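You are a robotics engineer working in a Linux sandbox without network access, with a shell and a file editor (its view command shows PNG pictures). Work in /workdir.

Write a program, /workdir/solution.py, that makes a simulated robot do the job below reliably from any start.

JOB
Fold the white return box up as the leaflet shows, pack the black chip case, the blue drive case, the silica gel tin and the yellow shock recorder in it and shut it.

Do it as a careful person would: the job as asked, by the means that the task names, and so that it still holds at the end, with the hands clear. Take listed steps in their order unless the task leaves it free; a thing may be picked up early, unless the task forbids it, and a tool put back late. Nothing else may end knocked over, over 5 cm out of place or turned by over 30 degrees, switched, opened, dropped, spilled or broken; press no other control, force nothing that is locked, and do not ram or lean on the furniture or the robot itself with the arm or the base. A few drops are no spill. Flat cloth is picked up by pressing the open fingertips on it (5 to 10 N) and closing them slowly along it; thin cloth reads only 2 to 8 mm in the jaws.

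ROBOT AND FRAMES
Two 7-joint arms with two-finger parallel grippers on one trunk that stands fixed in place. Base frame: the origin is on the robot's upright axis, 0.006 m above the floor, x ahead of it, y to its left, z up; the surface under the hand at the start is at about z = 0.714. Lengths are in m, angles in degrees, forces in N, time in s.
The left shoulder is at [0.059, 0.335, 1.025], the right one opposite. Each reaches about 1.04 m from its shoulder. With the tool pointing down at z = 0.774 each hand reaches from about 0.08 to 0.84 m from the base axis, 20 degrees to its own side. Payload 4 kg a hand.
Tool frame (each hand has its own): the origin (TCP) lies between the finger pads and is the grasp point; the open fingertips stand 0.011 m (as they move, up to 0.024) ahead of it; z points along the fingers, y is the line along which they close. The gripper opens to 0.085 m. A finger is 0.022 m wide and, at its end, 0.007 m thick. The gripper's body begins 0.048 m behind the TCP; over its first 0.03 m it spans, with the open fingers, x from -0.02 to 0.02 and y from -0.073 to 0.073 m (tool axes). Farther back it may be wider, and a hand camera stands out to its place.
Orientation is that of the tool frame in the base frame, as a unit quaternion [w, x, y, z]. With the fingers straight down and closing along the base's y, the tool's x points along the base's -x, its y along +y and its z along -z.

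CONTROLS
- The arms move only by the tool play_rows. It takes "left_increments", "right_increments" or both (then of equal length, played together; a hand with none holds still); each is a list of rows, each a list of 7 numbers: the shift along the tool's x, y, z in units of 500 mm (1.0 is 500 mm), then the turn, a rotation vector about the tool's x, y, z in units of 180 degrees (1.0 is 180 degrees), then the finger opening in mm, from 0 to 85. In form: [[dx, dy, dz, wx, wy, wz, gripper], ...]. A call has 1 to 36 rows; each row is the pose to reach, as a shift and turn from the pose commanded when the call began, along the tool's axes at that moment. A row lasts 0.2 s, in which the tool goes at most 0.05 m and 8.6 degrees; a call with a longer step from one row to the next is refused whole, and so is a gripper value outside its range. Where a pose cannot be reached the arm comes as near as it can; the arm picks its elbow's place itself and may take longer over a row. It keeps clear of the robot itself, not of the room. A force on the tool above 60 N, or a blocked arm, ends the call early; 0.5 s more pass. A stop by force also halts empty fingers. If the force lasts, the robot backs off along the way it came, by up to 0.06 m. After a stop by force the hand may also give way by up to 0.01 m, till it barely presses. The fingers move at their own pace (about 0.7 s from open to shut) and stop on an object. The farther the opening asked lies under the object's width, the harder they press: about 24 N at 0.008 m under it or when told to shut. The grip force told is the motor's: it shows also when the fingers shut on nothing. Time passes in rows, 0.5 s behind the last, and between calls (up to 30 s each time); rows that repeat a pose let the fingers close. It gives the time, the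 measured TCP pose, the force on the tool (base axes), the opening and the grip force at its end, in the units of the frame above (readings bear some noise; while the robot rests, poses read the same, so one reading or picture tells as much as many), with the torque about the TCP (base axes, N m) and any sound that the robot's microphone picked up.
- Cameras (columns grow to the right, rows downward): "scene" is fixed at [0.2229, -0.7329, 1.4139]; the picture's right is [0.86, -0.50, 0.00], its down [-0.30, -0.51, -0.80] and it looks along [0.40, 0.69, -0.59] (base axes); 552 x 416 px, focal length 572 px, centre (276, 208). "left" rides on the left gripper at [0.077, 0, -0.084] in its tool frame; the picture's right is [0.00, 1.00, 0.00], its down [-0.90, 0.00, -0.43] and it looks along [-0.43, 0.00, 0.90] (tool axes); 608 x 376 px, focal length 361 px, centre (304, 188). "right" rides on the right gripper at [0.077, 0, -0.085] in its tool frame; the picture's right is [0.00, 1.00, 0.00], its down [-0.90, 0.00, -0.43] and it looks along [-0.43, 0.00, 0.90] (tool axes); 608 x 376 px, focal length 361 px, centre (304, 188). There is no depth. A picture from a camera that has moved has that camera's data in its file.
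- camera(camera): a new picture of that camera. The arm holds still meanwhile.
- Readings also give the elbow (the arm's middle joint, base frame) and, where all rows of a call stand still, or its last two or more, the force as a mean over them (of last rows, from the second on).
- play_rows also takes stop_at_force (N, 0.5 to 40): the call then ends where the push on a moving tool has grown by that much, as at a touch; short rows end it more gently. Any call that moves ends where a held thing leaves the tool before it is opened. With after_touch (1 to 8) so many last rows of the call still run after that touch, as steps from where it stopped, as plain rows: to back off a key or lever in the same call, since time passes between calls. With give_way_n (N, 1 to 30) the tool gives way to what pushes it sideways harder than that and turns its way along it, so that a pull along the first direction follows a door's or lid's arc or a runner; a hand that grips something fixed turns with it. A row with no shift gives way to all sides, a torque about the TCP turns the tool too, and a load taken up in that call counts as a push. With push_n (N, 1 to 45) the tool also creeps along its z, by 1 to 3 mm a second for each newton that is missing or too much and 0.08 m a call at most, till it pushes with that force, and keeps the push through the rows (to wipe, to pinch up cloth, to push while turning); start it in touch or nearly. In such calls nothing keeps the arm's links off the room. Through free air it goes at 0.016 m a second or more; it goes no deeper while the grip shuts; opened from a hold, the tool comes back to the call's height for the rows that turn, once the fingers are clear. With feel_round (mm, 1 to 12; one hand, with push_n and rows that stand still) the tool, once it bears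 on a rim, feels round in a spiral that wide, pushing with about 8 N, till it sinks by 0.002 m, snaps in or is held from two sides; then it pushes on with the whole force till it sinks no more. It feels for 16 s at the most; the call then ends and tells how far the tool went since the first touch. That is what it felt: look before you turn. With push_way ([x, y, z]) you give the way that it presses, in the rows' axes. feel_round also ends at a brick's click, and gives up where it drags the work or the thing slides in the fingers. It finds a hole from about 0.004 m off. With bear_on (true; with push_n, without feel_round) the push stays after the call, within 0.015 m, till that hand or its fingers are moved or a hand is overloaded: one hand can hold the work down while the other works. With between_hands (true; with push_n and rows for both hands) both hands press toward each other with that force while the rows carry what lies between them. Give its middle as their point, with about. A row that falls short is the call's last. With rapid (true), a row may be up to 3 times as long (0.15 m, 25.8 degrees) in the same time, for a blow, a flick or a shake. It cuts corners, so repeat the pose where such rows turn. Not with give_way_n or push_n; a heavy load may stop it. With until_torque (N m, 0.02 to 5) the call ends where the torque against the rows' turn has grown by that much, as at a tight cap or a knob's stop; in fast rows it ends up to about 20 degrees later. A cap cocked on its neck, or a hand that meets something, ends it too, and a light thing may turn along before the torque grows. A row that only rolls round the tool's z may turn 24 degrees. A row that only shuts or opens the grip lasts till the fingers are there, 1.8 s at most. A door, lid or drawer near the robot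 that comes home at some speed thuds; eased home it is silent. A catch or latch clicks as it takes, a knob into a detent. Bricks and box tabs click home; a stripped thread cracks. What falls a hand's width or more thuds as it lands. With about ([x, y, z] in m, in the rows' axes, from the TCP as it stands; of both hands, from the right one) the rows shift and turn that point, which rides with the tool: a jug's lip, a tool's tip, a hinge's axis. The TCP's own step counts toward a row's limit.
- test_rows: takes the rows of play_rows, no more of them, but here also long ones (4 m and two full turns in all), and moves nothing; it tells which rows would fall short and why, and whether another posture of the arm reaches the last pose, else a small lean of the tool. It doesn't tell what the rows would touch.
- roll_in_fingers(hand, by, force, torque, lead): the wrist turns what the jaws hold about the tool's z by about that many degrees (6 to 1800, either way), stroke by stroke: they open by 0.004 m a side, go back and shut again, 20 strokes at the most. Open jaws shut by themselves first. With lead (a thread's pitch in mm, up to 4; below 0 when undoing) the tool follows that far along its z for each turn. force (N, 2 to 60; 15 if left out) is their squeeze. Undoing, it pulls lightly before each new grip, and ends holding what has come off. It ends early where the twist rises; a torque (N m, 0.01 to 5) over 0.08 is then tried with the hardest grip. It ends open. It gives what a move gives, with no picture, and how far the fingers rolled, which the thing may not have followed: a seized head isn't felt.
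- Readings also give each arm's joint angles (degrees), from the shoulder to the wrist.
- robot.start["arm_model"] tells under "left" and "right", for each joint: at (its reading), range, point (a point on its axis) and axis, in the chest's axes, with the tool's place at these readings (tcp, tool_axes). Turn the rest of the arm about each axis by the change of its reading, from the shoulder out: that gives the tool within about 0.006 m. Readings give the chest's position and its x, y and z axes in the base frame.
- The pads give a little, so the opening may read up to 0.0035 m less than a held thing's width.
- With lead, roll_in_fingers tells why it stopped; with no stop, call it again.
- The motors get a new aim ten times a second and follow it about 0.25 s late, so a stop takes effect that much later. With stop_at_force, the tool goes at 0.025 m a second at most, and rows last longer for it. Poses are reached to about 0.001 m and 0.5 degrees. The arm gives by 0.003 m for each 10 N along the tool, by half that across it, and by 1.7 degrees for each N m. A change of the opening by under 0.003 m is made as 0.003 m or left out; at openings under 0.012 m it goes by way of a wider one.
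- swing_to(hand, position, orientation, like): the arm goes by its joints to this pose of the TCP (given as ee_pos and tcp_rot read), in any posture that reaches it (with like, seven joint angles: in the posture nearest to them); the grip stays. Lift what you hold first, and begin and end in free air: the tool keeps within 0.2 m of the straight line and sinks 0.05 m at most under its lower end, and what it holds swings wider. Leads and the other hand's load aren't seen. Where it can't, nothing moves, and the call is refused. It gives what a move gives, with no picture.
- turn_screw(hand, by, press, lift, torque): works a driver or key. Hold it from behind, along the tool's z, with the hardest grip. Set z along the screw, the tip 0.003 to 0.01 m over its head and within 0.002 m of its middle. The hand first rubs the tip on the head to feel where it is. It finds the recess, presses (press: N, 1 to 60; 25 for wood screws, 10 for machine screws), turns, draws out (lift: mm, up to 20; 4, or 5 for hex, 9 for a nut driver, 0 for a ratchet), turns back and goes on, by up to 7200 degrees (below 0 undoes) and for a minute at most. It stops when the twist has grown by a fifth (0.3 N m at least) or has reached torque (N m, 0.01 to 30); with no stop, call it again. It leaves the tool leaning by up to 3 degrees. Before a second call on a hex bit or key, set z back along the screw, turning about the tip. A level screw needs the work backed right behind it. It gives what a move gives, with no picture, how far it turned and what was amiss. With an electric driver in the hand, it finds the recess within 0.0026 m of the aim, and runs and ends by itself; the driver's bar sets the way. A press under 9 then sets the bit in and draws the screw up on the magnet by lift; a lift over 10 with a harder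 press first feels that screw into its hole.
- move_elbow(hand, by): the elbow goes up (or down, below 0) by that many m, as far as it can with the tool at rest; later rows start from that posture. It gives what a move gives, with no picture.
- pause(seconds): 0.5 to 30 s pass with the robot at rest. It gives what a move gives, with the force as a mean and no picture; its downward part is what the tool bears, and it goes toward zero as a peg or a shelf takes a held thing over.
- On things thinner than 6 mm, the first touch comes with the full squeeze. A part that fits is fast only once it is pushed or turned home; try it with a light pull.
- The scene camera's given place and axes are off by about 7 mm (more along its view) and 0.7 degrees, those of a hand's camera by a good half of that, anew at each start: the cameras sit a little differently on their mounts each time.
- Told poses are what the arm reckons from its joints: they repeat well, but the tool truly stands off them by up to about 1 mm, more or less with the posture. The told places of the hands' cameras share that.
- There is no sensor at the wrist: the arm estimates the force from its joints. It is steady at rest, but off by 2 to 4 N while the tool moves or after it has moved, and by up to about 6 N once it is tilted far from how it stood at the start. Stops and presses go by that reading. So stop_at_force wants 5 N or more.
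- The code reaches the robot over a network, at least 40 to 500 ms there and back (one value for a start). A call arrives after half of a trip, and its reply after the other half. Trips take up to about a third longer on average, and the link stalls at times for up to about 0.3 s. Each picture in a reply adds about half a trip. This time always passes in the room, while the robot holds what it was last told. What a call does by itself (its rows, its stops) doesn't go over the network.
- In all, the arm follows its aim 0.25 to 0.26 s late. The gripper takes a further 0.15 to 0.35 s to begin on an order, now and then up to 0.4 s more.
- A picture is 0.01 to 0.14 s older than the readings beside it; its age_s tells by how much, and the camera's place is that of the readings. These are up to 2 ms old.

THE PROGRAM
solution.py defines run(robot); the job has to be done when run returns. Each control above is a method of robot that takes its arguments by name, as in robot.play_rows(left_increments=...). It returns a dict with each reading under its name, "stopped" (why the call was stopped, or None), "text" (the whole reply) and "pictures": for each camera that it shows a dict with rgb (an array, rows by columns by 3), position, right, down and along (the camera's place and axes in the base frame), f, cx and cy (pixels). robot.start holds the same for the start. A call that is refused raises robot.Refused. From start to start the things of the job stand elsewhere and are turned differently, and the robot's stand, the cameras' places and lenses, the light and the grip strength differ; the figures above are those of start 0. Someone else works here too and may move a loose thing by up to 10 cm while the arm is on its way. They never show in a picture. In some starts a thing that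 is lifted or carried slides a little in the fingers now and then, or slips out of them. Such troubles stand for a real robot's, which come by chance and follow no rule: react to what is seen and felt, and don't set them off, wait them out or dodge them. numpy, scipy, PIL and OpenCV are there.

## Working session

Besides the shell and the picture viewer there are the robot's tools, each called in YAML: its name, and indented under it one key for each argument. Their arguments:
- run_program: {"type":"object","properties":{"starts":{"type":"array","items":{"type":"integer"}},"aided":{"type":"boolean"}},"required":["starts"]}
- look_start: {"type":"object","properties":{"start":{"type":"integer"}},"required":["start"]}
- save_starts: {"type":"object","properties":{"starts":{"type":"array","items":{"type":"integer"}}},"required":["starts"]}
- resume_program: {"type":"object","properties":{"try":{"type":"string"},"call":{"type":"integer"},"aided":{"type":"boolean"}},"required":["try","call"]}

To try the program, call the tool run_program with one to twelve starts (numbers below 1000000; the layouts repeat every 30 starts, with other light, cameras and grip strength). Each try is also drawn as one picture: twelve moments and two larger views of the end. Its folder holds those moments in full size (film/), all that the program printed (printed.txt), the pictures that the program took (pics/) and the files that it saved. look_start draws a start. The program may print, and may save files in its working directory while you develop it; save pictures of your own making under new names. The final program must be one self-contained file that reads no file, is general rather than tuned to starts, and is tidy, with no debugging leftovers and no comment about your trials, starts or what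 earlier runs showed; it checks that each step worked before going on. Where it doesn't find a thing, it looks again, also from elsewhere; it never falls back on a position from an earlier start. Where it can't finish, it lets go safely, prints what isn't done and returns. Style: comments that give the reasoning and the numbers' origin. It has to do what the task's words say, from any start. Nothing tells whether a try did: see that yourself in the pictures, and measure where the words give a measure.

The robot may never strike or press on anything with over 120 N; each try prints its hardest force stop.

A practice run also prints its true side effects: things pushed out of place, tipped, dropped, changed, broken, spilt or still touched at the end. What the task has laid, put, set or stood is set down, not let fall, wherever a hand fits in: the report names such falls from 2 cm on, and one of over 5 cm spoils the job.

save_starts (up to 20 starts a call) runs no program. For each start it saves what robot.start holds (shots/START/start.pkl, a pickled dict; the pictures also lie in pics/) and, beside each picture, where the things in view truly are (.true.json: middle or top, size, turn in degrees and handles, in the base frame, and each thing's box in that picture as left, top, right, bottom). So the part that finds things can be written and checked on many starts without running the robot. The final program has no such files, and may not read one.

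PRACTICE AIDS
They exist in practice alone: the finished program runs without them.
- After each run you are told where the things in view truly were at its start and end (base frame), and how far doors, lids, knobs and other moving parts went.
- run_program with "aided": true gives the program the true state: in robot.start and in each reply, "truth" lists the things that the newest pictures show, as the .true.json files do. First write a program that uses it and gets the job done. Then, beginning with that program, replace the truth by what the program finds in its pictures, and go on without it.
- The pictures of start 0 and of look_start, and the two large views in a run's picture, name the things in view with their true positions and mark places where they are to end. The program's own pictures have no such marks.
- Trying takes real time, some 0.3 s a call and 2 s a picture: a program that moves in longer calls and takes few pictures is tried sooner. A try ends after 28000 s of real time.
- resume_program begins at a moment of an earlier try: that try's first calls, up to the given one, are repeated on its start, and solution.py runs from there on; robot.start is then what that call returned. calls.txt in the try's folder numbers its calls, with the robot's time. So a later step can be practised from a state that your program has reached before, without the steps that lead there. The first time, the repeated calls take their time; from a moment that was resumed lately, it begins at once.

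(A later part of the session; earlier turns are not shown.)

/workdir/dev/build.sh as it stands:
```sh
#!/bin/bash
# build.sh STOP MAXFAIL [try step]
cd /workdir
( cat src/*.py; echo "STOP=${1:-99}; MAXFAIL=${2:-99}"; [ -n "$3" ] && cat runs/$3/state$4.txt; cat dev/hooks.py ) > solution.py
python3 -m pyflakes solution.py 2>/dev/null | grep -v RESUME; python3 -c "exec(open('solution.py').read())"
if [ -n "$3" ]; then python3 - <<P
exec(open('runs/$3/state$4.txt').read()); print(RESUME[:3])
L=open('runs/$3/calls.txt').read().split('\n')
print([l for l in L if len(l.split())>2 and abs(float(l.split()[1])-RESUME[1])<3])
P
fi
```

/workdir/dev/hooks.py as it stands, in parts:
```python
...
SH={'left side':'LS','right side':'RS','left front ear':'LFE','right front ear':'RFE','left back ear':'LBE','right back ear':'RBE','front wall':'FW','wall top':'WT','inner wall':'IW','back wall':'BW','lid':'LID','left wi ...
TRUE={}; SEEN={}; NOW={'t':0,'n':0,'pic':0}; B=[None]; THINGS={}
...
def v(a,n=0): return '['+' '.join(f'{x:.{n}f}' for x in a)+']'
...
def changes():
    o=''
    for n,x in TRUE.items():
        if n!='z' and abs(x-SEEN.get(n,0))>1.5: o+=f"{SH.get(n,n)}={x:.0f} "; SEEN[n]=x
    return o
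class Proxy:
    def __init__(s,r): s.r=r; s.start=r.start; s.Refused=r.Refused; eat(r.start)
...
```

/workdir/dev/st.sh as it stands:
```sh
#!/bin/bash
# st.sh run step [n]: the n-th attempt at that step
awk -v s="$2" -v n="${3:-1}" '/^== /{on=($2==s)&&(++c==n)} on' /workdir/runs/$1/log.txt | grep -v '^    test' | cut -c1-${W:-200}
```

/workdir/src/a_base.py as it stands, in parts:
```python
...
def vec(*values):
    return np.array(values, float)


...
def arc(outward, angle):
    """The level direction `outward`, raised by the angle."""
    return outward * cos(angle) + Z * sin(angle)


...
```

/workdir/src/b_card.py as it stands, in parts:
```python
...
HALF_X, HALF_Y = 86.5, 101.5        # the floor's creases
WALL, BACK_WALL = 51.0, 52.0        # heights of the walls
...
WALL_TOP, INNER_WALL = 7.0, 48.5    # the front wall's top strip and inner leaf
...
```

run_program:
  starts: [127,143,145,146,122,129,132]
  aided: false

```text
start 127: the program ran to its end; ended at 631 s after 296 calls; force stops 3, the hardest at 76 N; side effects: none; picture: runs/070_start127/film.png
truly, at the start (base frame, m): white return box middle [0.472, -0.026, 0.713], turned -88.0 degrees; black chip case middle [0.285, -0.227, 0.72], turned 82.0 degrees; white return box inside top [0.474, -0.026, 0.714], turned -88.0 degrees; blue drive case middle [0.394, -0.236, 0.72], turned -150.0 degrees; silica gel tin middle [0.53, -0.228, 0.72], turned -90.0 degrees; yellow shock recorder middle [0.636, -0.23, 0.72], turned 154.0 degrees; folded blue t-shirt middle [0.446, -0.462, 0.741], turned -92.0 degrees; white return box front wall middle [0.36, -0.03, 0.713], turned to -0.0 degrees (shut 90.0, open 0.0); white return box wall top middle [0.331, -0.031, 0.713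], turned to -0.0 degrees (shut 90.0, open 0.0); white return box inner wall middle [0.302, -0.032, 0.713], turned to -0.0 degrees (shut 90.0, open 0.0); folded blue t-shirt middle [0.464, -0.458, 0.721], turned -95.0 degrees; white return box left front ear middle [0.355, 0.097, 0.713], turned to -0.0 degrees (shut 90.0, open 0.0); white return box left side middle [0.467, 0.101, 0.713], turned to 0.0 degrees (shut 90.0, open 0.0); white return box right front ear middle [0.364, -0.157, 0.713], turned to -0.0 degrees (shut 90.0, open 0.0); white return box right side middle [0.476, -0.153, 0.713], turned to 0.0 degrees (shut 90.0, open 0.0); return box leaflet middle [0.807, -0.439, 0.844], turned -96.0 degrees
truly, at the end (base frame, m): white return box middle [0.468, -0.023, 0.713], turned -87.0 degrees; black chip case middle [0.285, -0.227, 0.72], turned 82.0 degrees; white return box inside top [0.47, -0.023, 0.715], turned -87.0 degrees; blue drive case middle [0.394, -0.236, 0.72], turned -150.0 degrees; silica gel tin middle [0.53, -0.228, 0.72], turned -90.0 degrees; yellow shock recorder middle [0.636, -0.23, 0.72], turned 154.0 degrees; white return box right side middle [0.473, -0.124, 0.739], turned to 91.3 degrees (shut 90.0, open 0.0); white return box left side middle [0.464, 0.078, 0.739], turned to 91.3 degrees (shut 90.0, open 0.0); folded blue t-shirt middle [0.446, -0.462, 0.741], turned -92.0 degrees; white return box right front ear middle [0.389, -0.099, 0.738], turned to 91.5 degrees (shut 90.0, open 0.0); folded blue t-shirt middle [0.464, -0.458, 0.721], turned -95.0 degrees; white return box left front ear middle [0.383, 0.045, 0.738], turned to 91.7 degrees (shut 90.0, open 0.0); white return box left back ear middle [0.546, 0.053, 0.738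], turned to 94.3 degrees (shut 90.0, open 0.0); white return box right back ear middle [0.552, -0.092, 0.738], turned to 95.0 degrees (shut 90.0, open 0.0); white return box inner wall middle [0.373, -0.028, 0.772], turned to 57.1 degrees (shut 90.0, open 0.0); white return box wall top middle [0.351, -0.029, 0.757], turned to 42.3 degrees (shut 90.0, open 0.0)
truly, parts that move: white return box front wall turns from 90 (shut) to 0 (open) degrees: -0 at the start, -0 to 90.5 on the way, 52.4 at the end; white return box wall top turns from 90 (shut) to 0 (open) degrees: -0 at the start, -1.6 to 73.4 on the way, 42.3 at the end; white return box inner wall turns from 90 (shut) to 0 (open) degrees: -0 at the start, -0 to 110.9 on the way, 57.1 at the end; white return box left front ear turns from 90 (shut) to 0 (open) degrees: -0 at the start, -73.5 to 156.9 on the way, 91.7 at the end; white return box left side turns from 90 (shut) to 0 (open) degrees: 0 at the start, 0 to 159.3 on the way, 91.3 at the end; white return box right front ear turns from 90 (shut) to 0 (open) degrees: -0 at the start, -71.9 to 156.6 on the way, 91.5 at the end; white return box right side turns from 90 (shut) to 0 (open) degrees: 0 at the start, 0 to 158.8 on the way, 91.3 at the end; white return box right back ear turns from 90 (shut) to 0 (open) degrees: 0 at the start, -71.8 to 162.7 on the way, 95 at the end
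Trouble: the tabs have not clicked
Trouble: stopped in row 23 (right hand): the force on the tool passed its limit at 76 N (the readings are from after the stop); the commanded pose is now the measured one
Trouble: stopped in row 23 (right hand): the force on the tool passed its limit at 75 N (the readings are from after the stop); the commanded pose is now the measured one
Trouble: stopped in row 23 (right hand): the force on the tool passed its limit at 74 N (the readings are from after the stop); the commanded pose is now the measured one
Not done: locking the front wall, packing the black chip case, packing the blue drive case, packing the silica gel tin, packing the yellow shock recorder, raising the back wall and the lid, folding the wings and the flap, shutting the lid

start 143: the program ran to its end; ended at 781 s after 344 calls; force stops 0; side effects: none; picture: runs/070_start143/film.png
truly, at the start (base frame, m): white return box middle [0.451, 0.092, 0.727], turned -88.0 degrees; black chip case middle [0.413, -0.126, 0.734], turned -161.0 degrees; white return box inside top [0.453, 0.092, 0.729], turned -88.0 degrees; blue drive case middle [0.549, -0.134, 0.734], turned 161.0 degrees; silica gel tin middle [0.334, -0.114, 0.734], turned 110.0 degrees; yellow shock recorder middle [0.638, -0.097, 0.735], turned -100.0 degrees; folded blue t-shirt middle [0.552, -0.387, 0.755], turned -83.0 degrees; white return box left back ear middle [0.559, 0.222, 0.727], turned to 0.0 degrees (shut 90.0, open 0.0); white return box left side middle [0.447, 0.219, 0.727], turned to 0.0 degrees (shut 90.0, open 0.0); folded blue t-shirt middle [0.568, -0.38, 0.735], turned -85.0 degrees; white return box back wall middle [0.563, 0.095, 0.727],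 turned to -0.0 degrees (shut 90.0, open 0.0); white return box right side middle [0.455, -0.035, 0.727], turned to 0.0 degrees (shut 90.0, open 0.0); white return box right back ear middle [0.566, -0.032, 0.727], turned to 0.0 degrees (shut 90.0, open 0.0); white return box left lid wing middle [0.67, 0.215, 0.727], turned to 0.0 degrees (shut 90.0, open 0.0); white return box left front ear middle [0.335, 0.216, 0.727], turned to -0.0 degrees (shut 90.0, open 0.0); white return box lid middle [0.67, 0.098, 0.727], turned to 0.0 degrees (shut 90.0, open 0.0)
truly, at the end (base frame, m): white return box middle [0.459, 0.11, 0.727], turned -80.0 degrees; black chip case middle [0.505, 0.073, 0.737], turned -173.0 degrees; white return box inside top [0.46, 0.111, 0.729], turned -80.0 degrees; blue drive case middle [0.429, 0.145, 0.737], turned 99.0 degrees; silica gel tin middle [0.495, 0.151, 0.737], turned 128.0 degrees; yellow shock recorder middle [0.439, 0.067, 0.738], turned -81.0 degrees; white return box right lid wing middle [0.479, 0.016, 0.758], turned to 91.0 degrees (shut 90.0, open 0.0); white return box lid middle [0.466, 0.112, 0.778], turned to 92.7 degrees (shut 90.0, open 0.0); white return box right side middle [0.476, 0.011, 0.753], turned to 91.4 degrees (shut 90.0, open 0.0); white return box wall top middle [0.377, 0.096, 0.778], turned to 87.8 degrees (shut 90.0, open 0.0); white return box right back ear middle [0.552, 0.053, 0.752], turned to 92.6 degrees (shut 90.0, open 0.0); white return box lid flap middle [0.385, 0.097, 0.756], turned to 87.0 degrees (shut 90.0, open 0.0); white return box inner wall middle [0.38, 0.096, 0.754], turned to 91.4 degrees (shut 90.0, open 0.0); white return box front wall middle [0.373, 0.095, 0.753], turned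 to 89.4 degrees (shut 90.0, open 0.0); white return box back wall middle [0.545, 0.126, 0.753], turned to 87.8 degrees (shut 90.0, open 0.0); white return box left lid wing middle [0.446, 0.206, 0.758], turned to 91.3 degrees (shut 90.0, open 0.0)
truly, parts that move: white return box left back ear turns from 90 (shut) to 0 (open) degrees: 0 at the start, -70 to 160 on the way, 92.6 at the end; white return box left side turns from 90 (shut) to 0 (open) degrees: 0 at the start, 0 to 158.2 on the way, 91.5 at the end; white return box back wall turns from 90 (shut) to 0 (open) degrees: -0 at the start, -0.3 to 90.6 on the way, 87.8 at the end; white return box right side turns from 90 (shut) to 0 (open) degrees: 0 at the start, 0 to 158.1 on the way, 91.4 at the end; white return box right back ear turns from 90 (shut) to 0 (open) degrees: 0 at the start, -69.5 to 162.6 on the way, 92.6 at the end; white return box left lid wing turns from 90 (shut) to 0 (open) degrees: 0 at the start, -0.4 to 152.7 on the way, 91.3 at the end; white return box left front ear turns from 90 (shut) to 0 (open) degrees: -0 at the start, -70 to 156.8 on the way, 89.6 at the end; white return box lid turns from 90 (shut) to 0 (open) degrees: 0 at the start, -0.8 to 92.7 on the way, 92.7 at the end
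The box is folded, packed and shut.

start 145: the program ran to its end; ended at 905 s after 421 calls; force stops 0; side effects: none; picture: runs/070_start145/film.png
truly, at the start (base frame, m): white return box middle [0.47, 0.092, 0.731], turned -65.0 degrees; black chip case middle [0.416, -0.175, 0.738], turned -61.0 degrees; white return box inside top [0.472, 0.093, 0.733], turned -65.0 degrees; blue drive case middle [0.503, -0.124, 0.738], turned 20.0 degrees; silica gel tin middle [0.647, -0.091, 0.738], turned 100.0 degrees; yellow shock recorder middle [0.743, -0.01, 0.739], turned -72.0 degrees; folded blue t-shirt middle [0.728, -0.317, 0.759], turned -58.0 degrees; folded blue t-shirt middle [0.74, -0.304, 0.739], turned -61.0 degrees; white return box left side middle [0.416, 0.207, 0.731], turned to 0.0 degrees (shut 90.0, open 0.0); white return box front wall middle [0.369, 0.044, 0.731], turned to -0.0 degrees (shut 90.0, open 0.0); white return box left front ear middle [0.314, 0.159, 0.731], turned to -0.0 degrees (shut 90.0, open 0.0); white return box right front ear middle [0.423, -0.071, 0.731], turned to -0.0 degrees (shut 90.0, open 0.0); white return box back wall middle [0.572, 0.14, 0.731], turned to -0.0 degrees (shut 90.0, open 0.0); white return box wall top middle [0.343, 0.032, 0.731], turned to -0.0 degrees (shut 90.0, open 0.0); white return box left back ear middle [0.517, 0.254, 0.731], turned to 0.0 degrees (shut 90.0, open 0.0); white return box right side middle [0.525, -0.023, 0.731], turned to 0.0 degrees (shut 90.0, open 0.0)
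truly, at the end (base frame, m): white return box middle [0.446, 0.096, 0.731], turned -62.0 degrees; black chip case middle [0.408, 0.117, 0.741], turned -64.0 degrees; white return box inside top [0.448, 0.097, 0.733], turned -62.0 degrees; blue drive case middle [0.469, 0.143, 0.741], turned 25.0 degrees; silica gel tin middle [0.44, 0.046, 0.741], turned 116.0 degrees; yellow shock recorder middle [0.5, 0.073, 0.742], turned -64.0 degrees; white return box lid middle [0.452, 0.099, 0.781], turned to 92.9 degrees (shut 90.0, open 0.0); white return box right lid wing middle [0.495, 0.012, 0.761], turned to 90.8 degrees (shut 90.0, open 0.0); white return box wall top middle [0.372, 0.057, 0.783], turned to 85.6 degrees (shut 90.0, open 0.0); white return box right side middle [0.493, 0.007, 0.757], turned to 91.4 degrees (shut 90.0, open 0.0); white return box lid flap middle [0.38, 0.061, 0.759], turned to 86.9 degrees (shut 90.0, open 0.0); white return box inner wall middle [0.376, 0.059, 0.758], turned to 93.5 degrees (shut 90.0, open 0.0); white return box front wall middle [0.369, 0.056, 0.757], turned to 89.5 degrees (shut 90.0, open 0.0); white return box right back ear middle [0.553, 0.07, 0.756], turned to 92.4 degrees (shut 90.0, open 0.0); white return box back wall middle [0.524, 0.137, 0.757], turned to 87.8 degrees (shut 90.0, open 0.0); white return box left lid wing middle [0.405, 0.183, 0.761], turned to 91.5 degrees (shut 90.0, open 0.0)
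truly, parts that move: white return box left side turns from 90 (shut) to 0 (open) degrees: 0 at the start, 0 to 157.7 on the way, 91.4 at the end; white return box front wall turns from 90 (shut) to 0 (open) degrees: -0 at the start, -0 to 90.6 on the way, 89.5 at the end; white return box left front ear turns from 90 (shut) to 0 (open) degrees: -0 at the start, -68.4 to 156.7 on the way, 89.6 at the end; white return box right front ear turns from 90 (shut) to 0 (open) degrees: -0 at the start, -71.6 to 156 on the way, 89.6 at the end; white return box back wall turns from 90 (shut) to 0 (open) degrees: -0 at the start, -1.5 to 90.6 on the way, 87.8 at the end; white return box wall top turns from 90 (shut) to 0 (open) degrees: -0 at the start, -1.5 to 91 on the way, 85.6 at the end; white return box left back ear turns from 90 (shut) to 0 (open) degrees: 0 at the start, -68.3 to 161.9 on the way, 92.4 at the end; white return box right side turns from 90 (shut) to 0 (open) degrees: 0 at the start, 0 to 158.7 on the way, 91.4 at the end
Trouble: the front wall stands at 35 degrees
Trouble: the front wall stands at 35 degrees
The box is folded, packed and shut.

start 146: the program ran to its end; ended at 874 s after 393 calls; force stops 0; side effects: none; picture: runs/070_start146/film.png
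truly, at the start (base frame, m): white return box middle [0.409, 0.083, 0.726], turned -73.0 degrees; black chip case middle [0.34, -0.15, 0.733], turned -31.0 degrees; white return box inside top [0.41, 0.083, 0.728], turned -73.0 degrees; blue drive case middle [0.456, -0.136, 0.733], turned -91.0 degrees; silica gel tin middle [0.549, -0.124, 0.733], turned 1.0 degrees; yellow shock recorder middle [0.646, -0.087, 0.734], turned 44.0 degrees; folded blue t-shirt middle [0.503, -0.381, 0.754], turned -89.0 degrees; folded blue t-shirt middle [0.52, -0.377, 0.734], turned -92.0 degrees; white return box left back ear middle [0.478, 0.237, 0.726], turned to 0.0 degrees (shut 90.0, open 0.0); white return box right side middle [0.447, -0.039, 0.726], turned to 0.0 degrees (shut 90.0, open 0.0); white return box left lid wing middle [0.586, 0.261, 0.726], turned to 0.0 degrees (shut 90.0, open 0.0); white return box back wall middle [0.516, 0.116, 0.726], turned to -0.0 degrees (shut 90.0, open 0.0); white return box right front ear middle [0.339, -0.072, 0.726], turned to -0.0 degrees (shut 90.0, open 0.0); white return box left side middle [0.371, 0.204, 0.726], turned to 0.0 degrees (shut 90.0, open 0.0); white return box lid middle [0.618, 0.148, 0.726], turned to -0.0 degrees (shut 90.0, open 0.0); white return box right back ear middle [0.553, -0.005, 0.726], turned to 0.0 degrees (shut 90.0, open 0.0)
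truly, at the end (base frame, m): white return box middle [0.457, 0.092, 0.726], turned -69.0 degrees; black chip case middle [0.485, 0.137, 0.736], turned -71.0 degrees; white return box inside top [0.459, 0.093, 0.728], turned -69.0 degrees; blue drive case middle [0.446, 0.04, 0.736], turned -71.0 degrees; silica gel tin middle [0.419, 0.116, 0.736], turned -11.0 degrees; yellow shock recorder middle [0.508, 0.063, 0.737], turned 18.0 degrees; white return box right lid wing middle [0.495, 0.003, 0.757], turned to 91.1 degrees (shut 90.0, open 0.0); white return box lid middle [0.464, 0.095, 0.777], turned to 92.7 degrees (shut 90.0, open 0.0); white return box wall top middle [0.379, 0.063, 0.778], turned to 86.0 degrees (shut 90.0, open 0.0); white return box right side middle [0.492, -0.002, 0.752], turned to 91.4 degrees (shut 90.0, open 0.0); white return box lid flap middle [0.387, 0.066, 0.755], turned to 87.1 degrees (shut 90.0, open 0.0); white return box inner wall middle [0.382, 0.064, 0.753], turned to 93.2 degrees (shut 90.0, open 0.0); white return box front wall middle [0.376, 0.062, 0.752], turned to 89.5 degrees (shut 90.0, open 0.0); white return box right back ear middle [0.559, 0.053, 0.751], turned to 92.5 degrees (shut 90.0, open 0.0); white return box back wall middle [0.539, 0.123, 0.752], turned to 87.8 degrees (shut 90.0, open 0.0); white return box left lid wing middle [0.427, 0.184, 0.757], turned to 91.1 degrees (shut 90.0, open 0.0)
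truly, parts that move: white return box left back ear turns from 90 (shut) to 0 (open) degrees: 0 at the start, -71.8 to 161.8 on the way, 92.5 at the end; white return box right side turns from 90 (shut) to 0 (open) degrees: 0 at the start, 0 to 158.8 on the way, 91.4 at the end; white return box left lid wing turns from 90 (shut) to 0 (open) degrees: 0 at the start, 0 to 152.4 on the way, 91.1 at the end; white return box back wall turns from 90 (shut) to 0 (open) degrees: -0 at the start, -0.6 to 90.6 on the way, 87.8 at the end; white return box right front ear turns from 90 (shut) to 0 (open) degrees: -0 at the start, -71.9 to 157.2 on the way, 89.6 at the end; white return box left side turns from 90 (shut) to 0 (open) degrees: 0 at the start, 0 to 158.8 on the way, 91.4 at the end; white return box lid turns from 90 (shut) to 0 (open) degrees: -0 at the start, -0.7 to 92.7 on the way, 92.7 at the end; white return box right back ear turns from 90 (shut) to 0 (open) degrees: 0 at the start, -71.9 to 161.9 on the way, 92.5 at the end
Trouble: the front wall stands at 35 degrees
The box is folded, packed and shut.

start 122: the program ran to its end; ended at 755 s after 346 calls; force stops 0; side effects: none; picture: runs/070_start122/film.png
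truly, at the start (base frame, m): white return box middle [0.455, 0.093, 0.725], turned -108.0 degrees; black chip case middle [0.319, -0.086, 0.732], turned 50.0 degrees; white return box inside top [0.457, 0.093, 0.727], turned -108.0 degrees; blue drive case middle [0.407, -0.105, 0.732], turned 33.0 degrees; silica gel tin middle [0.521, -0.13, 0.732], turned -87.0 degrees; yellow shock recorder middle [0.585, -0.141, 0.733], turned -95.0 degrees; folded blue t-shirt middle [0.436, -0.342, 0.753], turned -99.0 degrees; folded blue t-shirt middle [0.454, -0.34, 0.733], turned -101.0 degrees; white return box left side middle [0.493, 0.214, 0.725], turned to 0.0 degrees (shut 90.0, open 0.0); white return box right back ear middle [0.523, -0.062, 0.725], turned to 0.0 degrees (shut 90.0, open 0.0); white return box left back ear middle [0.6, 0.18, 0.725], turned to 0.0 degrees (shut 90.0, open 0.0); white return box right lid wing middle [0.632, -0.086, 0.725], turned to 0.0 degrees (shut 90.0, open 0.0); white return box left front ear middle [0.386, 0.248, 0.725], turned to -0.0 degrees (shut 90.0, open 0.0); white return box right side middle [0.416, -0.028, 0.725], turned to 0.0 degrees (shut 90.0, open 0.0); white return box back wall middle [0.562, 0.059, 0.725], turned to -0.0 degrees (shut 90.0, open 0.0); white return box front wall middle [0.348, 0.127, 0.725], turned to -0.0 degrees (shut 90.0, open 0.0)
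truly, at the end (base frame, m): white return box middle [0.447, 0.11, 0.725], turned -76.0 degrees; black chip case middle [0.475, 0.153, 0.735], turned 102.0 degrees; white return box inside top [0.448, 0.111, 0.727], turned -76.0 degrees; blue drive case middle [0.427, 0.062, 0.735], turned 103.0 degrees; silica gel tin middle [0.413, 0.142, 0.735], turned -49.0 degrees; yellow shock recorder middle [0.493, 0.075, 0.736], turned -170.0 degrees; white return box lid middle [0.453, 0.112, 0.775], turned to 93.0 degrees (shut 90.0, open 0.0); white return box right lid wing middle [0.473, 0.017, 0.755], turned to 91.0 degrees (shut 90.0, open 0.0); white return box wall top middle [0.365, 0.09, 0.776], turned to 86.6 degrees (shut 90.0, open 0.0); white return box right side middle [0.471, 0.012, 0.751], turned to 91.4 degrees (shut 90.0, open 0.0); white return box lid flap middle [0.373, 0.092, 0.753], turned to 86.8 degrees (shut 90.0, open 0.0); white return box inner wall middle [0.369, 0.091, 0.752], turned to 92.6 degrees (shut 90.0, open 0.0); white return box front wall middle [0.362, 0.09, 0.751], turned to 89.5 degrees (shut 90.0, open 0.0); white return box right back ear middle [0.544, 0.06, 0.75], turned to 91.5 degrees (shut 90.0, open 0.0); white return box back wall middle [0.532, 0.131, 0.751], turned to 87.7 degrees (shut 90.0, open 0.0); white return box left lid wing middle [0.427, 0.205, 0.755], turned to 91.5 degrees (shut 90.0, open 0.0)
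truly, parts that move: white return box left side turns from 90 (shut) to 0 (open) degrees: 0 at the start, 0 to 159.2 on the way, 91.5 at the end; white return box right back ear turns from 90 (shut) to 0 (open) degrees: 0 at the start, -69.4 to 161.8 on the way, 91.5 at the end; white return box left back ear turns from 90 (shut) to 0 (open) degrees: 0 at the start, -73.2 to 162 on the way, 91.6 at the end; white return box right lid wing turns from 90 (shut) to 0 (open) degrees: 0 at the start, -0.1 to 152.4 on the way, 91 at the end; white return box left front ear turns from 90 (shut) to 0 (open) degrees: -0 at the start, -73.2 to 157.9 on the way, 89.6 at the end; white return box right side turns from 90 (shut) to 0 (open) degrees: 0 at the start, 0 to 158 on the way, 91.4 at the end; white return box back wall turns from 90 (shut) to 0 (open) degrees: -0 at the start, -0.2 to 90.6 on the way, 87.7 at the end; white return box front wall turns from 90 (shut) to 0 (open) degrees: -0 at the start, -0 to 90.5 on the way, 89.5 at the end
The box is folded, packed and shut.

start 129: the program ran to its end; ended at 877 s after 397 calls; force stops 0; side effects: none; picture: runs/070_start129/film.png
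truly, at the start (base frame, m): white return box middle [0.556, 0.113, 0.715], turned -92.0 degrees; black chip case middle [0.338, -0.032, 0.722], turned 54.0 degrees; white return box inside top [0.558, 0.113, 0.717], turned -92.0 degrees; blue drive case middle [0.348, -0.108, 0.722], turned -11.0 degrees; silica gel tin middle [0.461, -0.129, 0.722], turned 47.0 degrees; yellow shock recorder middle [0.649, -0.109, 0.723], turned 167.0 degrees; white return box left side middle [0.561, 0.24, 0.715], turned to 0.0 degrees (shut 90.0, open 0.0); white return box left back ear middle [0.673, 0.235, 0.715], turned to 0.0 degrees (shut 90.0, open 0.0); white return box left front ear middle [0.449, 0.244, 0.715], turned to -0.0 degrees (shut 90.0, open 0.0); white return box back wall middle [0.668, 0.108, 0.715], turned to -0.0 degrees (shut 90.0, open 0.0); white return box front wall middle [0.444, 0.117, 0.715], turned to -0.0 degrees (shut 90.0, open 0.0); white return box wall top middle [0.415, 0.118, 0.715], turned to -0.0 degrees (shut 90.0, open 0.0); white return box left lid wing middle [0.783, 0.22, 0.715], turned to 0.0 degrees (shut 90.0, open 0.0); folded blue t-shirt middle [0.467, -0.354, 0.743], turned -95.0 degrees; white return box right side middle [0.551, -0.015, 0.715], turned to 0.0 degrees (shut 90.0, open 0.0); white return box inner wall middle [0.387, 0.119, 0.715], turned to -0.0 degrees (shut 90.0, open 0.0)
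truly, at the end (base frame, m): white return box middle [0.447, 0.118, 0.715], turned -79.0 degrees; black chip case middle [0.417, 0.148, 0.725], turned 99.0 degrees; white return box inside top [0.449, 0.118, 0.717], turned -79.0 degrees; blue drive case middle [0.425, 0.071, 0.725], turned -81.0 degrees; silica gel tin middle [0.487, 0.152, 0.725], turned 68.0 degrees; yellow shock recorder middle [0.495, 0.076, 0.726], turned -174.0 degrees; white return box right lid wing middle [0.469, 0.024, 0.745], turned to 91.5 degrees (shut 90.0, open 0.0); white return box lid middle [0.454, 0.119, 0.765], turned to 93.3 degrees (shut 90.0, open 0.0); white return box right side middle [0.466, 0.019, 0.741], turned to 91.3 degrees (shut 90.0, open 0.0); white return box wall top middle [0.365, 0.102, 0.766], turned to 87.6 degrees (shut 90.0, open 0.0); white return box right back ear middle [0.542, 0.062, 0.74], turned to 90.6 degrees (shut 90.0, open 0.0); white return box lid flap middle [0.373, 0.104, 0.742], turned to 86.5 degrees (shut 90.0, open 0.0); white return box inner wall middle [0.369, 0.103, 0.741], turned to 91.6 degrees (shut 90.0, open 0.0); white return box front wall middle [0.362, 0.102, 0.741], turned to 89.4 degrees (shut 90.0, open 0.0); white return box back wall middle [0.533, 0.134, 0.741], turned to 87.6 degrees (shut 90.0, open 0.0); white return box left lid wing middle [0.433, 0.214, 0.745], turned to 90.8 degrees (shut 90.0, open 0.0)
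truly, parts that move: white return box left side turns from 90 (shut) to 0 (open) degrees: 0 at the start, 0 to 159.3 on the way, 91.5 at the end; white return box left back ear turns from 90 (shut) to 0 (open) degrees: 0 at the start, -73.4 to 160.5 on the way, 90.6 at the end; white return box left front ear turns from 90 (shut) to 0 (open) degrees: -0 at the start, -73.4 to 157.8 on the way, 89.6 at the end; white return box back wall turns from 90 (shut) to 0 (open) degrees: -0 at the start, -0.6 to 90.6 on the way, 87.6 at the end; white return box front wall turns from 90 (shut) to 0 (open) degrees: -0 at the start, -0 to 90.5 on the way, 89.4 at the end; white return box wall top turns from 90 (shut) to 0 (open) degrees: -0 at the start, -1.5 to 92.9 on the way, 87.6 at the end; white return box left lid wing turns from 90 (shut) to 0 (open) degrees: 0 at the start, -0.1 to 152.2 on the way, 90.8 at the end; white return box right side turns from 90 (shut) to 0 (open) degrees: 0 at the start, 0 to 158.3 on the way, 91.3 at the end
The box is folded, packed and shut.

start 132: the program ran to its end; ended at 902 s after 392 calls; force stops 0; side effects: none; picture: runs/070_start132/film.png
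truly, at the start (base frame, m): white return box middle [0.55, 0.095, 0.713], turned -50.0 degrees; black chip case middle [0.512, -0.158, 0.72], turned -156.0 degrees; white return box inside top [0.551, 0.097, 0.714], turned -50.0 degrees; blue drive case middle [0.582, -0.145, 0.72], turned -79.0 degrees; silica gel tin middle [0.705, -0.075, 0.72], turned -40.0 degrees; yellow shock recorder middle [0.833, -0.059, 0.72], turned -167.0 degrees; folded blue t-shirt middle [0.664, -0.357, 0.741], turned -78.0 degrees; folded blue t-shirt middle [0.679, -0.349, 0.72], turned -80.0 degrees; white return box left side middle [0.467, 0.193, 0.713], turned to 0.0 degrees (shut 90.0, open 0.0); white return box right front ear middle [0.546, -0.074, 0.713], turned to -0.0 degrees (shut 90.0, open 0.0); white return box back wall middle [0.635, 0.168, 0.713], turned to -0.0 degrees (shut 90.0, open 0.0); white return box left back ear middle [0.553, 0.265, 0.713], turned to 0.0 degrees (shut 90.0, open 0.0); white return box front wall middle [0.464, 0.023, 0.713], turned to -0.0 degrees (shut 90.0, open 0.0); white return box left front ear middle [0.382, 0.12, 0.713], turned to -0.0 degrees (shut 90.0, open 0.0); white return box wall top middle [0.442, 0.004, 0.713], turned to -0.0 degrees (shut 90.0, open 0.0); white return box right side middle [0.632, -0.002, 0.713], turned to 0.0 degrees (shut 90.0, open 0.0)
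truly, at the end (base frame, m): white return box middle [0.473, 0.078, 0.713], turned -63.0 degrees; black chip case middle [0.497, 0.128, 0.723], turned -156.0 degrees; white return box inside top [0.475, 0.079, 0.714], turned -63.0 degrees; blue drive case middle [0.464, 0.027, 0.723], turned -64.0 degrees; silica gel tin middle [0.433, 0.1, 0.723], turned -64.0 degrees; yellow shock recorder middle [0.528, 0.056, 0.723], turned -156.0 degrees; white return box lid middle [0.479, 0.081, 0.763], turned to 92.8 degrees (shut 90.0, open 0.0); white return box right lid wing middle [0.52, -0.006, 0.743], turned to 91.4 degrees (shut 90.0, open 0.0); white return box wall top middle [0.399, 0.04, 0.764], turned to 87.2 degrees (shut 90.0, open 0.0); white return box right side middle [0.519, -0.012, 0.739], turned to 91.5 degrees (shut 90.0, open 0.0); white return box lid flap middle [0.406, 0.044, 0.741], turned to 87.0 degrees (shut 90.0, open 0.0); white return box inner wall middle [0.402, 0.042, 0.739], turned to 92.0 degrees (shut 90.0, open 0.0); white return box front wall middle [0.396, 0.039, 0.739], turned to 89.5 degrees (shut 90.0, open 0.0); white return box right back ear middle [0.578, 0.05, 0.738], turned to 94.1 degrees (shut 90.0, open 0.0); white return box back wall middle [0.551, 0.118, 0.739], turned to 87.9 degrees (shut 90.0, open 0.0); white return box left lid wing middle [0.433, 0.166, 0.743], turned to 91.9 degrees (shut 90.0, open 0.0)
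truly, parts that move: white return box left side turns from 90 (shut) to 0 (open) degrees: 0 at the start, 0 to 157.9 on the way, 91.4 at the end; white return box right front ear turns from 90 (shut) to 0 (open) degrees: -0 at the start, -71.4 to 156.2 on the way, 89.6 at the end; white return box back wall turns from 90 (shut) to 0 (open) degrees: -0 at the start, -1.6 to 90.7 on the way, 87.9 at the end; white return box left back ear turns from 90 (shut) to 0 (open) degrees: 0 at the start, -69 to 162.3 on the way, 94 at the end; white return box front wall turns from 90 (shut) to 0 (open) degrees: -0 at the start, -0 to 90.5 on the way, 89.5 at the end; white return box left front ear turns from 90 (shut) to 0 (open) degrees: -0 at the start, -69 to 156.3 on the way, 89.6 at the end; white return box wall top turns from 90 (shut) to 0 (open) degrees: -0 at the start, -2.1 to 92 on the way, 87.2 at the end; white return box right side turns from 90 (shut) to 0 (open) degrees: 0 at the start, 0 to 158.7 on the way, 91.5 at the end
The box is folded, packed and shut.
```

```bash
cd /workdir && dev/build.sh 7 1; cat runs/070_start127/calls.txt | tail -150 | cut -c1-150 | head -5
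```

```text
147 345.4 s play_rows
148 345.5 s camera
149 351.4 s test_rows
150 351.4 s test_rows
151 353.6 s play_rows
```

run_program:
  starts: [127]
  aided: true

```text
start 127: the program ran to its end; ended at 441 s after 200 calls; force stops 0; side effects: none; picture: runs/071_start127/film.png
truly, at the start (base frame, m): white return box middle [0.472, -0.026, 0.713], turned -88.0 degrees; black chip case middle [0.285, -0.227, 0.72], turned 82.0 degrees; white return box inside top [0.474, -0.026, 0.714], turned -88.0 degrees; blue drive case middle [0.394, -0.236, 0.72], turned -150.0 degrees; silica gel tin middle [0.53, -0.228, 0.72], turned -90.0 degrees; yellow shock recorder middle [0.636, -0.23, 0.72], turned 154.0 degrees; folded blue t-shirt middle [0.446, -0.462, 0.741], turned -92.0 degrees; white return box front wall middle [0.36, -0.03, 0.713], turned to -0.0 degrees (shut 90.0, open 0.0); white return box wall top middle [0.331, -0.031, 0.713], turned to -0.0 degrees (shut 90.0, open 0.0); white return box inner wall middle [0.302, -0.032, 0.713], turned to -0.0 degrees (shut 90.0, open 0.0); folded blue t-shirt middle [0.464, -0.458, 0.721], turned -95.0 degrees; white return box left front ear middle [0.355, 0.097, 0.713], turned to -0.0 degrees (shut 90.0, open 0.0); white return box left side middle [0.467, 0.101, 0.713], turned to 0.0 degrees (shut 90.0, open 0.0); white return box right front ear middle [0.364, -0.157, 0.713], turned to -0.0 degrees (shut 90.0, open 0.0); white return box right side middle [0.476, -0.153, 0.713], turned to 0.0 degrees (shut 90.0, open 0.0); return box leaflet middle [0.807, -0.439, 0.844], turned -96.0 degrees
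truly, at the end (base frame, m): white return box middle [0.478, -0.021, 0.713], turned -88.0 degrees; black chip case middle [0.285, -0.227, 0.72], turned 82.0 degrees; white return box inside top [0.479, -0.02, 0.715], turned -88.0 degrees; blue drive case middle [0.394, -0.236, 0.72], turned -150.0 degrees; silica gel tin middle [0.53, -0.228, 0.72], turned -90.0 degrees; yellow shock recorder middle [0.636, -0.23, 0.72], turned 154.0 degrees; white return box wall top middle [0.394, -0.024, 0.764], turned to 90.3 degrees (shut 90.0, open 0.0); white return box left side middle [0.473, 0.08, 0.739], turned to 91.4 degrees (shut 90.0, open 0.0); white return box inner wall middle [0.398, -0.024, 0.739], turned to 88.9 degrees (shut 90.0, open 0.0); white return box front wall middle [0.391, -0.024, 0.739], turned to 89.4 degrees (shut 90.0, open 0.0); white return box left back ear middle [0.556, 0.055, 0.738], turned to 94.3 degrees (shut 90.0, open 0.0); white return box right side middle [0.482, -0.121, 0.739], turned to 91.4 degrees (shut 90.0, open 0.0); white return box right back ear middle [0.561, -0.09, 0.738], turned to 94.2 degrees (shut 90.0, open 0.0); white return box back wall middle [0.59, -0.016, 0.713], turned to -0.1 degrees (shut 90.0, open 0.0); folded blue t-shirt middle [0.446, -0.462, 0.741], turned -92.0 degrees; folded blue t-shirt middle [0.464, -0.458, 0.721], turned -95.0 degrees
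truly, parts that move: white return box front wall turns from 90 (shut) to 0 (open) degrees: -0 at the start, -0 to 90.5 on the way, 89.4 at the end; white return box wall top turns from 90 (shut) to 0 (open) degrees: -0 at the start, -0.6 to 90.3 on the way, 90.3 at the end; white return box inner wall turns from 90 (shut) to 0 (open) degrees: -0 at the start, -0 to 110.7 on the way, 88.9 at the end; white return box left front ear turns from 90 (shut) to 0 (open) degrees: -0 at the start, -71.6 to 157.2 on the way, 89.6 at the end; white return box left side turns from 90 (shut) to 0 (open) degrees: 0 at the start, 0 to 158.7 on the way, 91.4 at the end; white return box right front ear turns from 90 (shut) to 0 (open) degrees: -0 at the start, -68.6 to 155.8 on the way, 89.6 at the end; white return box right side turns from 90 (shut) to 0 (open) degrees: 0 at the start, 0 to 157.8 on the way, 91.4 at the end; white return box right back ear turns from 90 (shut) to 0 (open) degrees: 0 at the start, -68.6 to 162.1 on the way, 94.2 at the end
```

View /workdir/runs/070_start127/film.png

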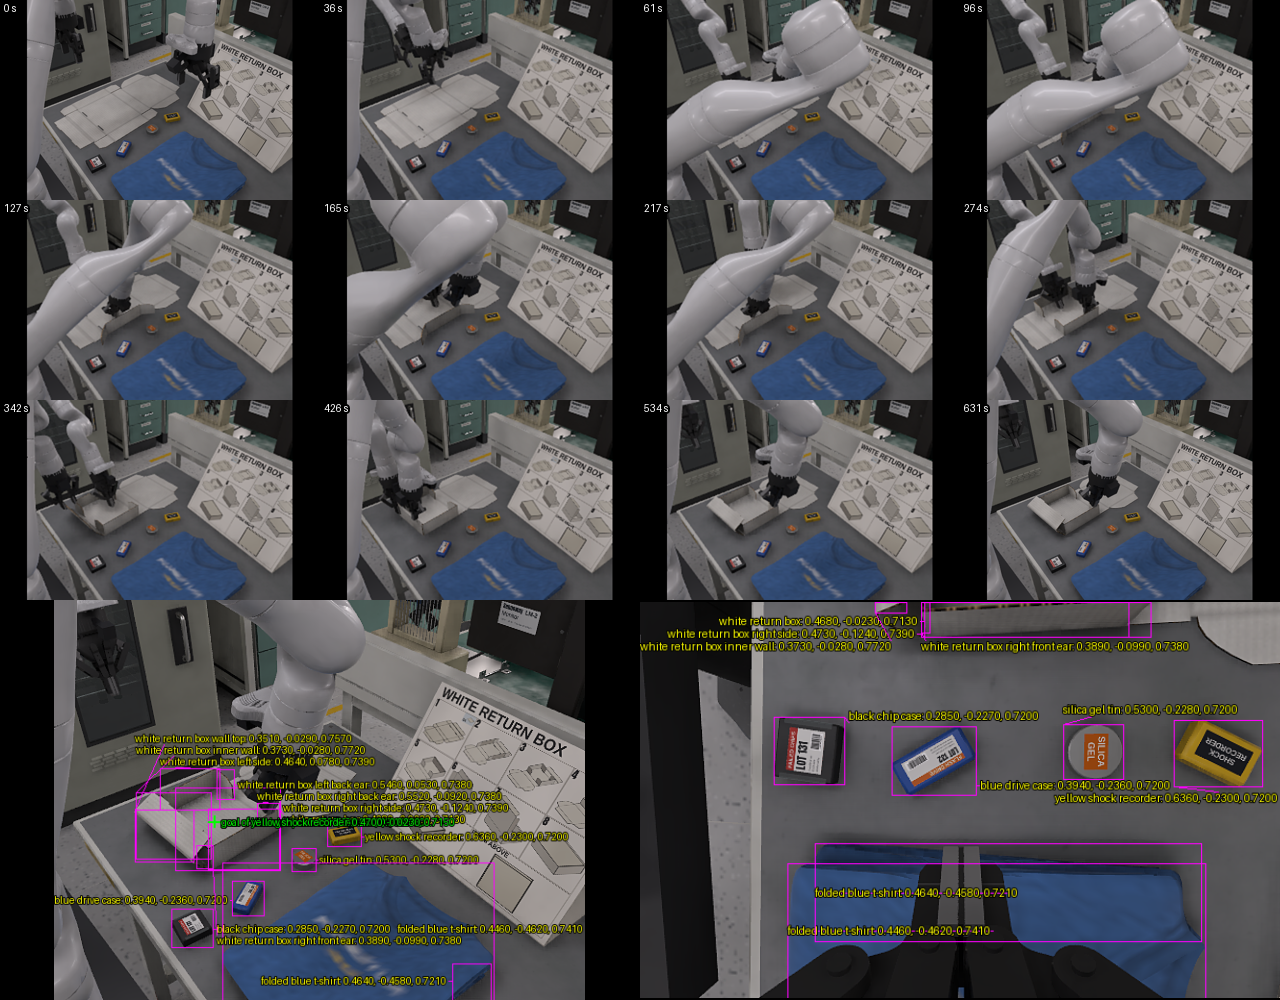

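```bash
cd /workdir && dev/st.sh 071_start127 6; awk '$1>=150' runs/070_start127/calls.txt | awk '{printf "%s:%s:%s ", $1,$2,substr($4,1,4)}'; ls runs/070_start127 runs/070_start127/pics | head -60 | tr '\n' ' '
```

```text
== 6 locking the front wall t=311.9
  324s r[-179 -55 106] F[0 -0 1] g0.0 L[-0 -12]c-90 
  332s r[-54 -55 33] F[3 -1 5] g0.0 L[-0 -12]c-90 FW=88 WT=70 IW=70 
  333s l[34 10 16] F[0 -2 1] g0.0 L[-2 25]c-91 x=474 FW=86 IW=68 
  337s l[-48 255 218] F[1 -1 1] g0.0 L[1 20]c-92 WT=71 LFE=90 
  343s l[-76 55 74] F[-1 -1 3] g85 L[0 12]c90 x=471 IW=66 
  344s l[-76 55 22] F[0 -2 -0] g85 L[-0 12]c90 
  350s l[-80 54 16] F[2 -1 6] g14 L[-0 12]c90 x=479 FW=89 IW=101 
  352s l[-82 54 16] F[1 -0 7] g9.2 L[-0 12]c90 WT=70 IW=110 
  356s r[-83 -56 100] F[1 -1 -0] g0.0 L[-0 -6]c0 
  357s r[-84 -54 65] F[1 -1 0] g0.0 L[0 -6]c0 
  358s r[-83 -55 56] F[-1 -2 11] g0.0 L[-0 -6]c0 
  360s l[-82 54 16] F[2 -0 5] g9.2 L[0 12]c90 
  362s l[-82 55 16] F[2 -0 -1] g12 L[-0 12]c90 y=-18 IW=106 
  363s r[-83 -54 56] F[-5 -5 37] g0.0 L[-1 -6]c0 
  364s r[-83 -54 56] F[-3 -2 41] g0.0 L[-1 -7]c0 
  366s l[-82 55 16] F[2 -0 -1] g12 L[-0 12]c90 
  367s l[-82 55 16] F[1 -1 -1] g11.2 L[-0 12]c90 
  369s l[-82 55 16] F[-0 -0 -0] g11.2 L[-0 12]c90 
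  370s r[-83 -54 56] F[5 2 18] g0.0 L[-1 -7]c0 
  371s r[-83 -54 56] F[2 -0 18] g0.0 L[-1 -6]c0 
  372s l[-82 55 16] F[-2 2 -0] g9.2 L[-0 12]c90 IW=110 
  374s l[-80 54 17] F[2 -0 1] g16 L[-0 12]c90 WT=74 IW=97 
  375s r[-83 -54 55] F[-4 -3 40] g0.0 L[-1 -7]c0 
  376s r[-83 -54 55] F[-2 -3 41] g0.0 L[-1 -7]c0 
  377s l[-80 54 17] F[3 1 2] g15 L[-1 12]c90 
  378s l[-81 54 17] F[3 1 1] g15 L[-1 12]c90 
  379s l[-81 54 17] F[3 -0 2] g15 L[-0 12]c90 IW=99 
  380s r[-83 -54 56] F[6 2 18] g0.0 L[-1 -7]c-0 
  381s r[-83 -54 56] F[3 1 17] g0.0 L[-1 -7]c0 
  383s l[-83 54 16] F[0 -2 3] g9.2 L[-0 12]c90 WT=70 IW=110 
  385s l[-82 55 16] F[0 2 1] g13 L[-0 12]c90 
  386s r[-83 -54 56] F[-1 -1 27] g0.0 L[-1 -6]c0 IW=109 
  387s l[-82 54 16] F[-1 2 1] g10.4 L[-0 12]c90 
  389s l[-82 54 16] F[-1 -1 2] g9.2 L[-0 12]c90 
  390s l[-82 55 16] F[1 2 2] g11.2 L[-0 12]c90 
  391s r[-83 -54 56] F[3 0 17] g0.0 L[-1 -6]c0 
  392s l[-82 55 16] F[0 2 2] g9.2 L[-0 12]c90 IW=110 
  394s l[-82 55 16] F[1 2 1] g11.2 L[-0 12]c90 IW=109 
  396s r[-83 -54 56] F[-6 -6 46] g0.0 L[-1 -6]c0 
  396s r[-83 -54 56] F[-1 -2 45] g0.0 L[-2 -7]c0 
  398s l[-82 54 16] F[2 3 1] g10.4 L[-0 12]c90 
  400s l[-82 54 16] F[2 2 3] g10.4 L[-0 12]c90 
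  401s l[-82 54 16] F[1 1 1] g11.2 L[-0 12]c90 
  402s r[-84 -55 56] F[4 3 21] g0.0 L[-1 -7]c0 
  403s r[-84 -55 56] F[3 0 18] g0.0 L[-1 -7]c0 
  405s l[-82 54 16] F[-0 2 0] g9.2 L[-0 12]c90 IW=110 
  406s l[-82 54 16] F[1 2 0] g13 L[-0 12]c90 IW=106 
  408s r[-84 -55 56] F[-4 -5 46] g0.0 L[-1 -6]c0 
  409s r[-84 -55 56] F[-2 -1 46] g0.0 L[-2 -7]c0 
  410s l[-81 54 16] F[3 1 1] g12 L[-0 12]c90 
  412s l[-81 54 16] F[3 1 0] g12 L[-0 12]c90 
  413s l[-81 54 17] F[2 1 3] g12 L[-0 12]c90 
  415s r[-85 -55 56] F[5 3 18] g0.0 L[-1 -7]c0 
  415s r[-84 -55 56] F[2 2 18] g0.0 L[-1 -7]c0 
  417s l[-83 54 16] F[-1 -1 1] g9.2 L[-0 12]c90 y=-20 IW=110 
  419s l[-82 54 16] F[2 1 1] g13 L[0 12]c90 IW=109 
  420s r[-84 -55 56] F[-2 -4 34] g0.0 L[-1 -6]c-0 
  421s l[-82 54 16] F[3 0 1] g10.4 L[-0 12]c90 
  422s l[-82 54 16] F[2 0 1] g9.2 L[0 12]c90 
  424s l[-83 54 16] F[2 0 0] g11.5 L[-0 12]c90 WT=71 
  425s l[-82 54 16] F[2 -0 1] g30 L[-0 12]c90 IW=106 
  426s r[-82 -55 54] F[-0 -2 39] g0.0 L[-1 -7]c-0 WT=88 IW=91  heard: click, click
  427s r[-82 -55 54] F[-0 -2 44] g0.0 L[-1 -7]c-0 
  429s l[-84 70 83] F[0 -2 0] g30 L[-0 12]c90 WT=90 IW=89 
  431s r[-83 -54 100] F[0 -1 0] g0.0 L[-0 -6]c-0 
  436s r[-68 -249 218] F[-0 -2 0] g0.0 L[-1 -20]c88 
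  441s l[-14 49 179] F[0 -1 2] g85 L[-12 29]c-58 
  441s pic16 left 
  LOOK True sup 0.90 err [-0.8 -0.2 -0.0 0.4] 0.2s
STOP 440.7
150:351.4:test 151:353.6:play 152:361.2:play 153:362.8:play 154:362.9:test 155:366.5:play 156:366.6:test 157:372.3:play 158:374.1:play 159:380.0:play 160:381.6:play 161:381.7:test 162:385.2:play 163:387.0:play 164:388.6:play 165:389.3:play 166:390.5:play 167:392.6:play 168:394.0:play 169:395.0:play 170:396.4:play 171:397.5:play 172:399.2:play 173:400.4:play 174:401.2:play 175:402.8:play 176:404.3:play 177:405.5:play 178:406.3:play 179:407.9:play 180:409.1:play 181:410.2:play 182:411.4:play 183:412.2:play 184:414.3:play 185:415.6:play 186:416.6:play 187:418.2:play 188:419.6:play 189:421.3:play 190:422.2:play 191:423.8:play 192:425.5:play 193:426.9:play 194:427.9:play 195:429.4:play 196:431.0:play 197:432.7:play 198:434.1:play 199:435.1:play 200:436.6:play 201:438.7:play 202:440.1:play 203:441.1:play 204:442.5:play 205:443.6:play 206:444.8:play 207:446.2:play 208:447.2:play 209:449.3:play 210:450.9:play 211:452.0:play 212:453.4:play 213:455.0:play 214:456.1:play 215:457.9:play 216:458.9:play 217:459.7:play 218:462.2:play 219:464.6:play 220:465.4:play 221:467.0:play 222:467.0:test 223:467.1:test 224:467.2:test 225:467.3:test 226:467.4:test 227:467.5:test 228:468.2:play 229:479.0:swin 230:479.1:test 231:480.4:play 232:480.5:test 233:484.5:play 234:484.6:test 235:486.8:play 236:486.9:came 237:497.8:test 238:500.8:play 239:500.8:test 240:505.2:play 241:506.8:play 242:507.9:play 243:508.9:play 244:509.7:play 245:509.8:test 246:515.9:play 247:521.0:play 248:521.8:play 249:523.4:play 250:525.0:play 251:525.0:test 252:528.4:play 253:528.5:test 254:534.5:play 255:534.6:test 256:536.8:play 257:536.9:came 258:548.0:test 259:550.1:play 260:550.2:test 261:553.8:play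 262:555.2:play 263:556.4:play 264:557.4:play 265:558.1:play 266:558.2:test 267:564.5:play 268:569.5:play 269:570.3:play 270:572.0:play 271:573.6:play 272:573.7:test 273:577.1:play 274:577.2:test 275:583.1:play 276:583.3:test 277:585.5:play 278:585.5:came 279:596.6:test 280:598.8:play 281:598.9:test 282:602.4:play 283:604.0:play 284:605.2:play 285:606.2:play 286:607.0:play 287:607.1:test 288:613.1:play 289:618.2:play 290:618.9:play 291:620.5:play 292:621.9:play 293:621.9:test 294:625.3:play 295:625.4:test 296:631.4:play runs/070_start127: calls.txt film film.png pics printed.txt solution.py  runs/070_start127/pics: 000_left.json 000_left.png 000_right.json 000_right.png 000_scene.json 000_scene.png 004_left.json 004_left.png 005_right.json 005_right.png 009_left.json 009_left.png 014_left.json 014_left.png 018_right.json 018_right.png 022_right.json 022_right.png 034_right.json 034_right.png 049_right.json 049_right.png 062_left.json 062_left.png 076_left.json 076_left.png 103_left.json 103_left.png 122_left.json 122_left.png 134_right.json 134_right.png 153_right.json 153_right.png 169_right.json 169_right.png 181_right.json 181_right.png 275_right.json 275_right.png 298_right.json 298_right.png 320_right.json 320_right.png 
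```

```bash
cd /workdir && python3 - <<'E'
p='dev/hooks.py'; s=open(p).read()
old="""    return o
class Proxy:"""
new="""    if NOW.get('k')==6 and all(n in TRUE for n in ('front wall','wall top','inner wall')):
        a=np.cumsum([TRUE[n] for n in ('front wall','wall top','inner wall')])
        q=vec(-HALF_X,0,1.5)+WALL*arc(-X,a[0])+WALL_TOP*arc(-X,a[1])+(INNER_WALL+3)*arc(-X,a[2])
        o+=' | '+v([TRUE[n] for n in ('front wall','wall top','inner wall')],1)+' tab'+v(q[::2],1)+('' if {'front wall','wall top','inner wall'}<=NOW['fresh'] else ' stale:'+''.join(SH[n] for n in ('front wall','wall top','inner wall') if n not in NOW['fresh']))
    return o
class Proxy:"""
assert old in s; open(p,'w').write(s.replace(old,new))
E
dev/build.sh 7 2 071_start127 6; awk '$1>=140 && $1<=152' runs/070_start127/calls.txt
```

```text
(6, 311.9, 125)
['122 309.1 s play_rows', '123 309.3 s test_rows', '124 311.9 s play_rows', '125 312.0 s camera']
140 316.1 s play_rows
141 323.9 s play_rows
142 326.7 s play_rows
143 331.5 s play_rows
144 340.1 s pause
145 342.5 s play_rows
146 342.6 s test_rows
147 345.4 s play_rows
148 345.5 s camera
149 351.4 s test_rows
150 351.4 s test_rows
151 353.6 s play_rows
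152 361.2 s play_rows
```

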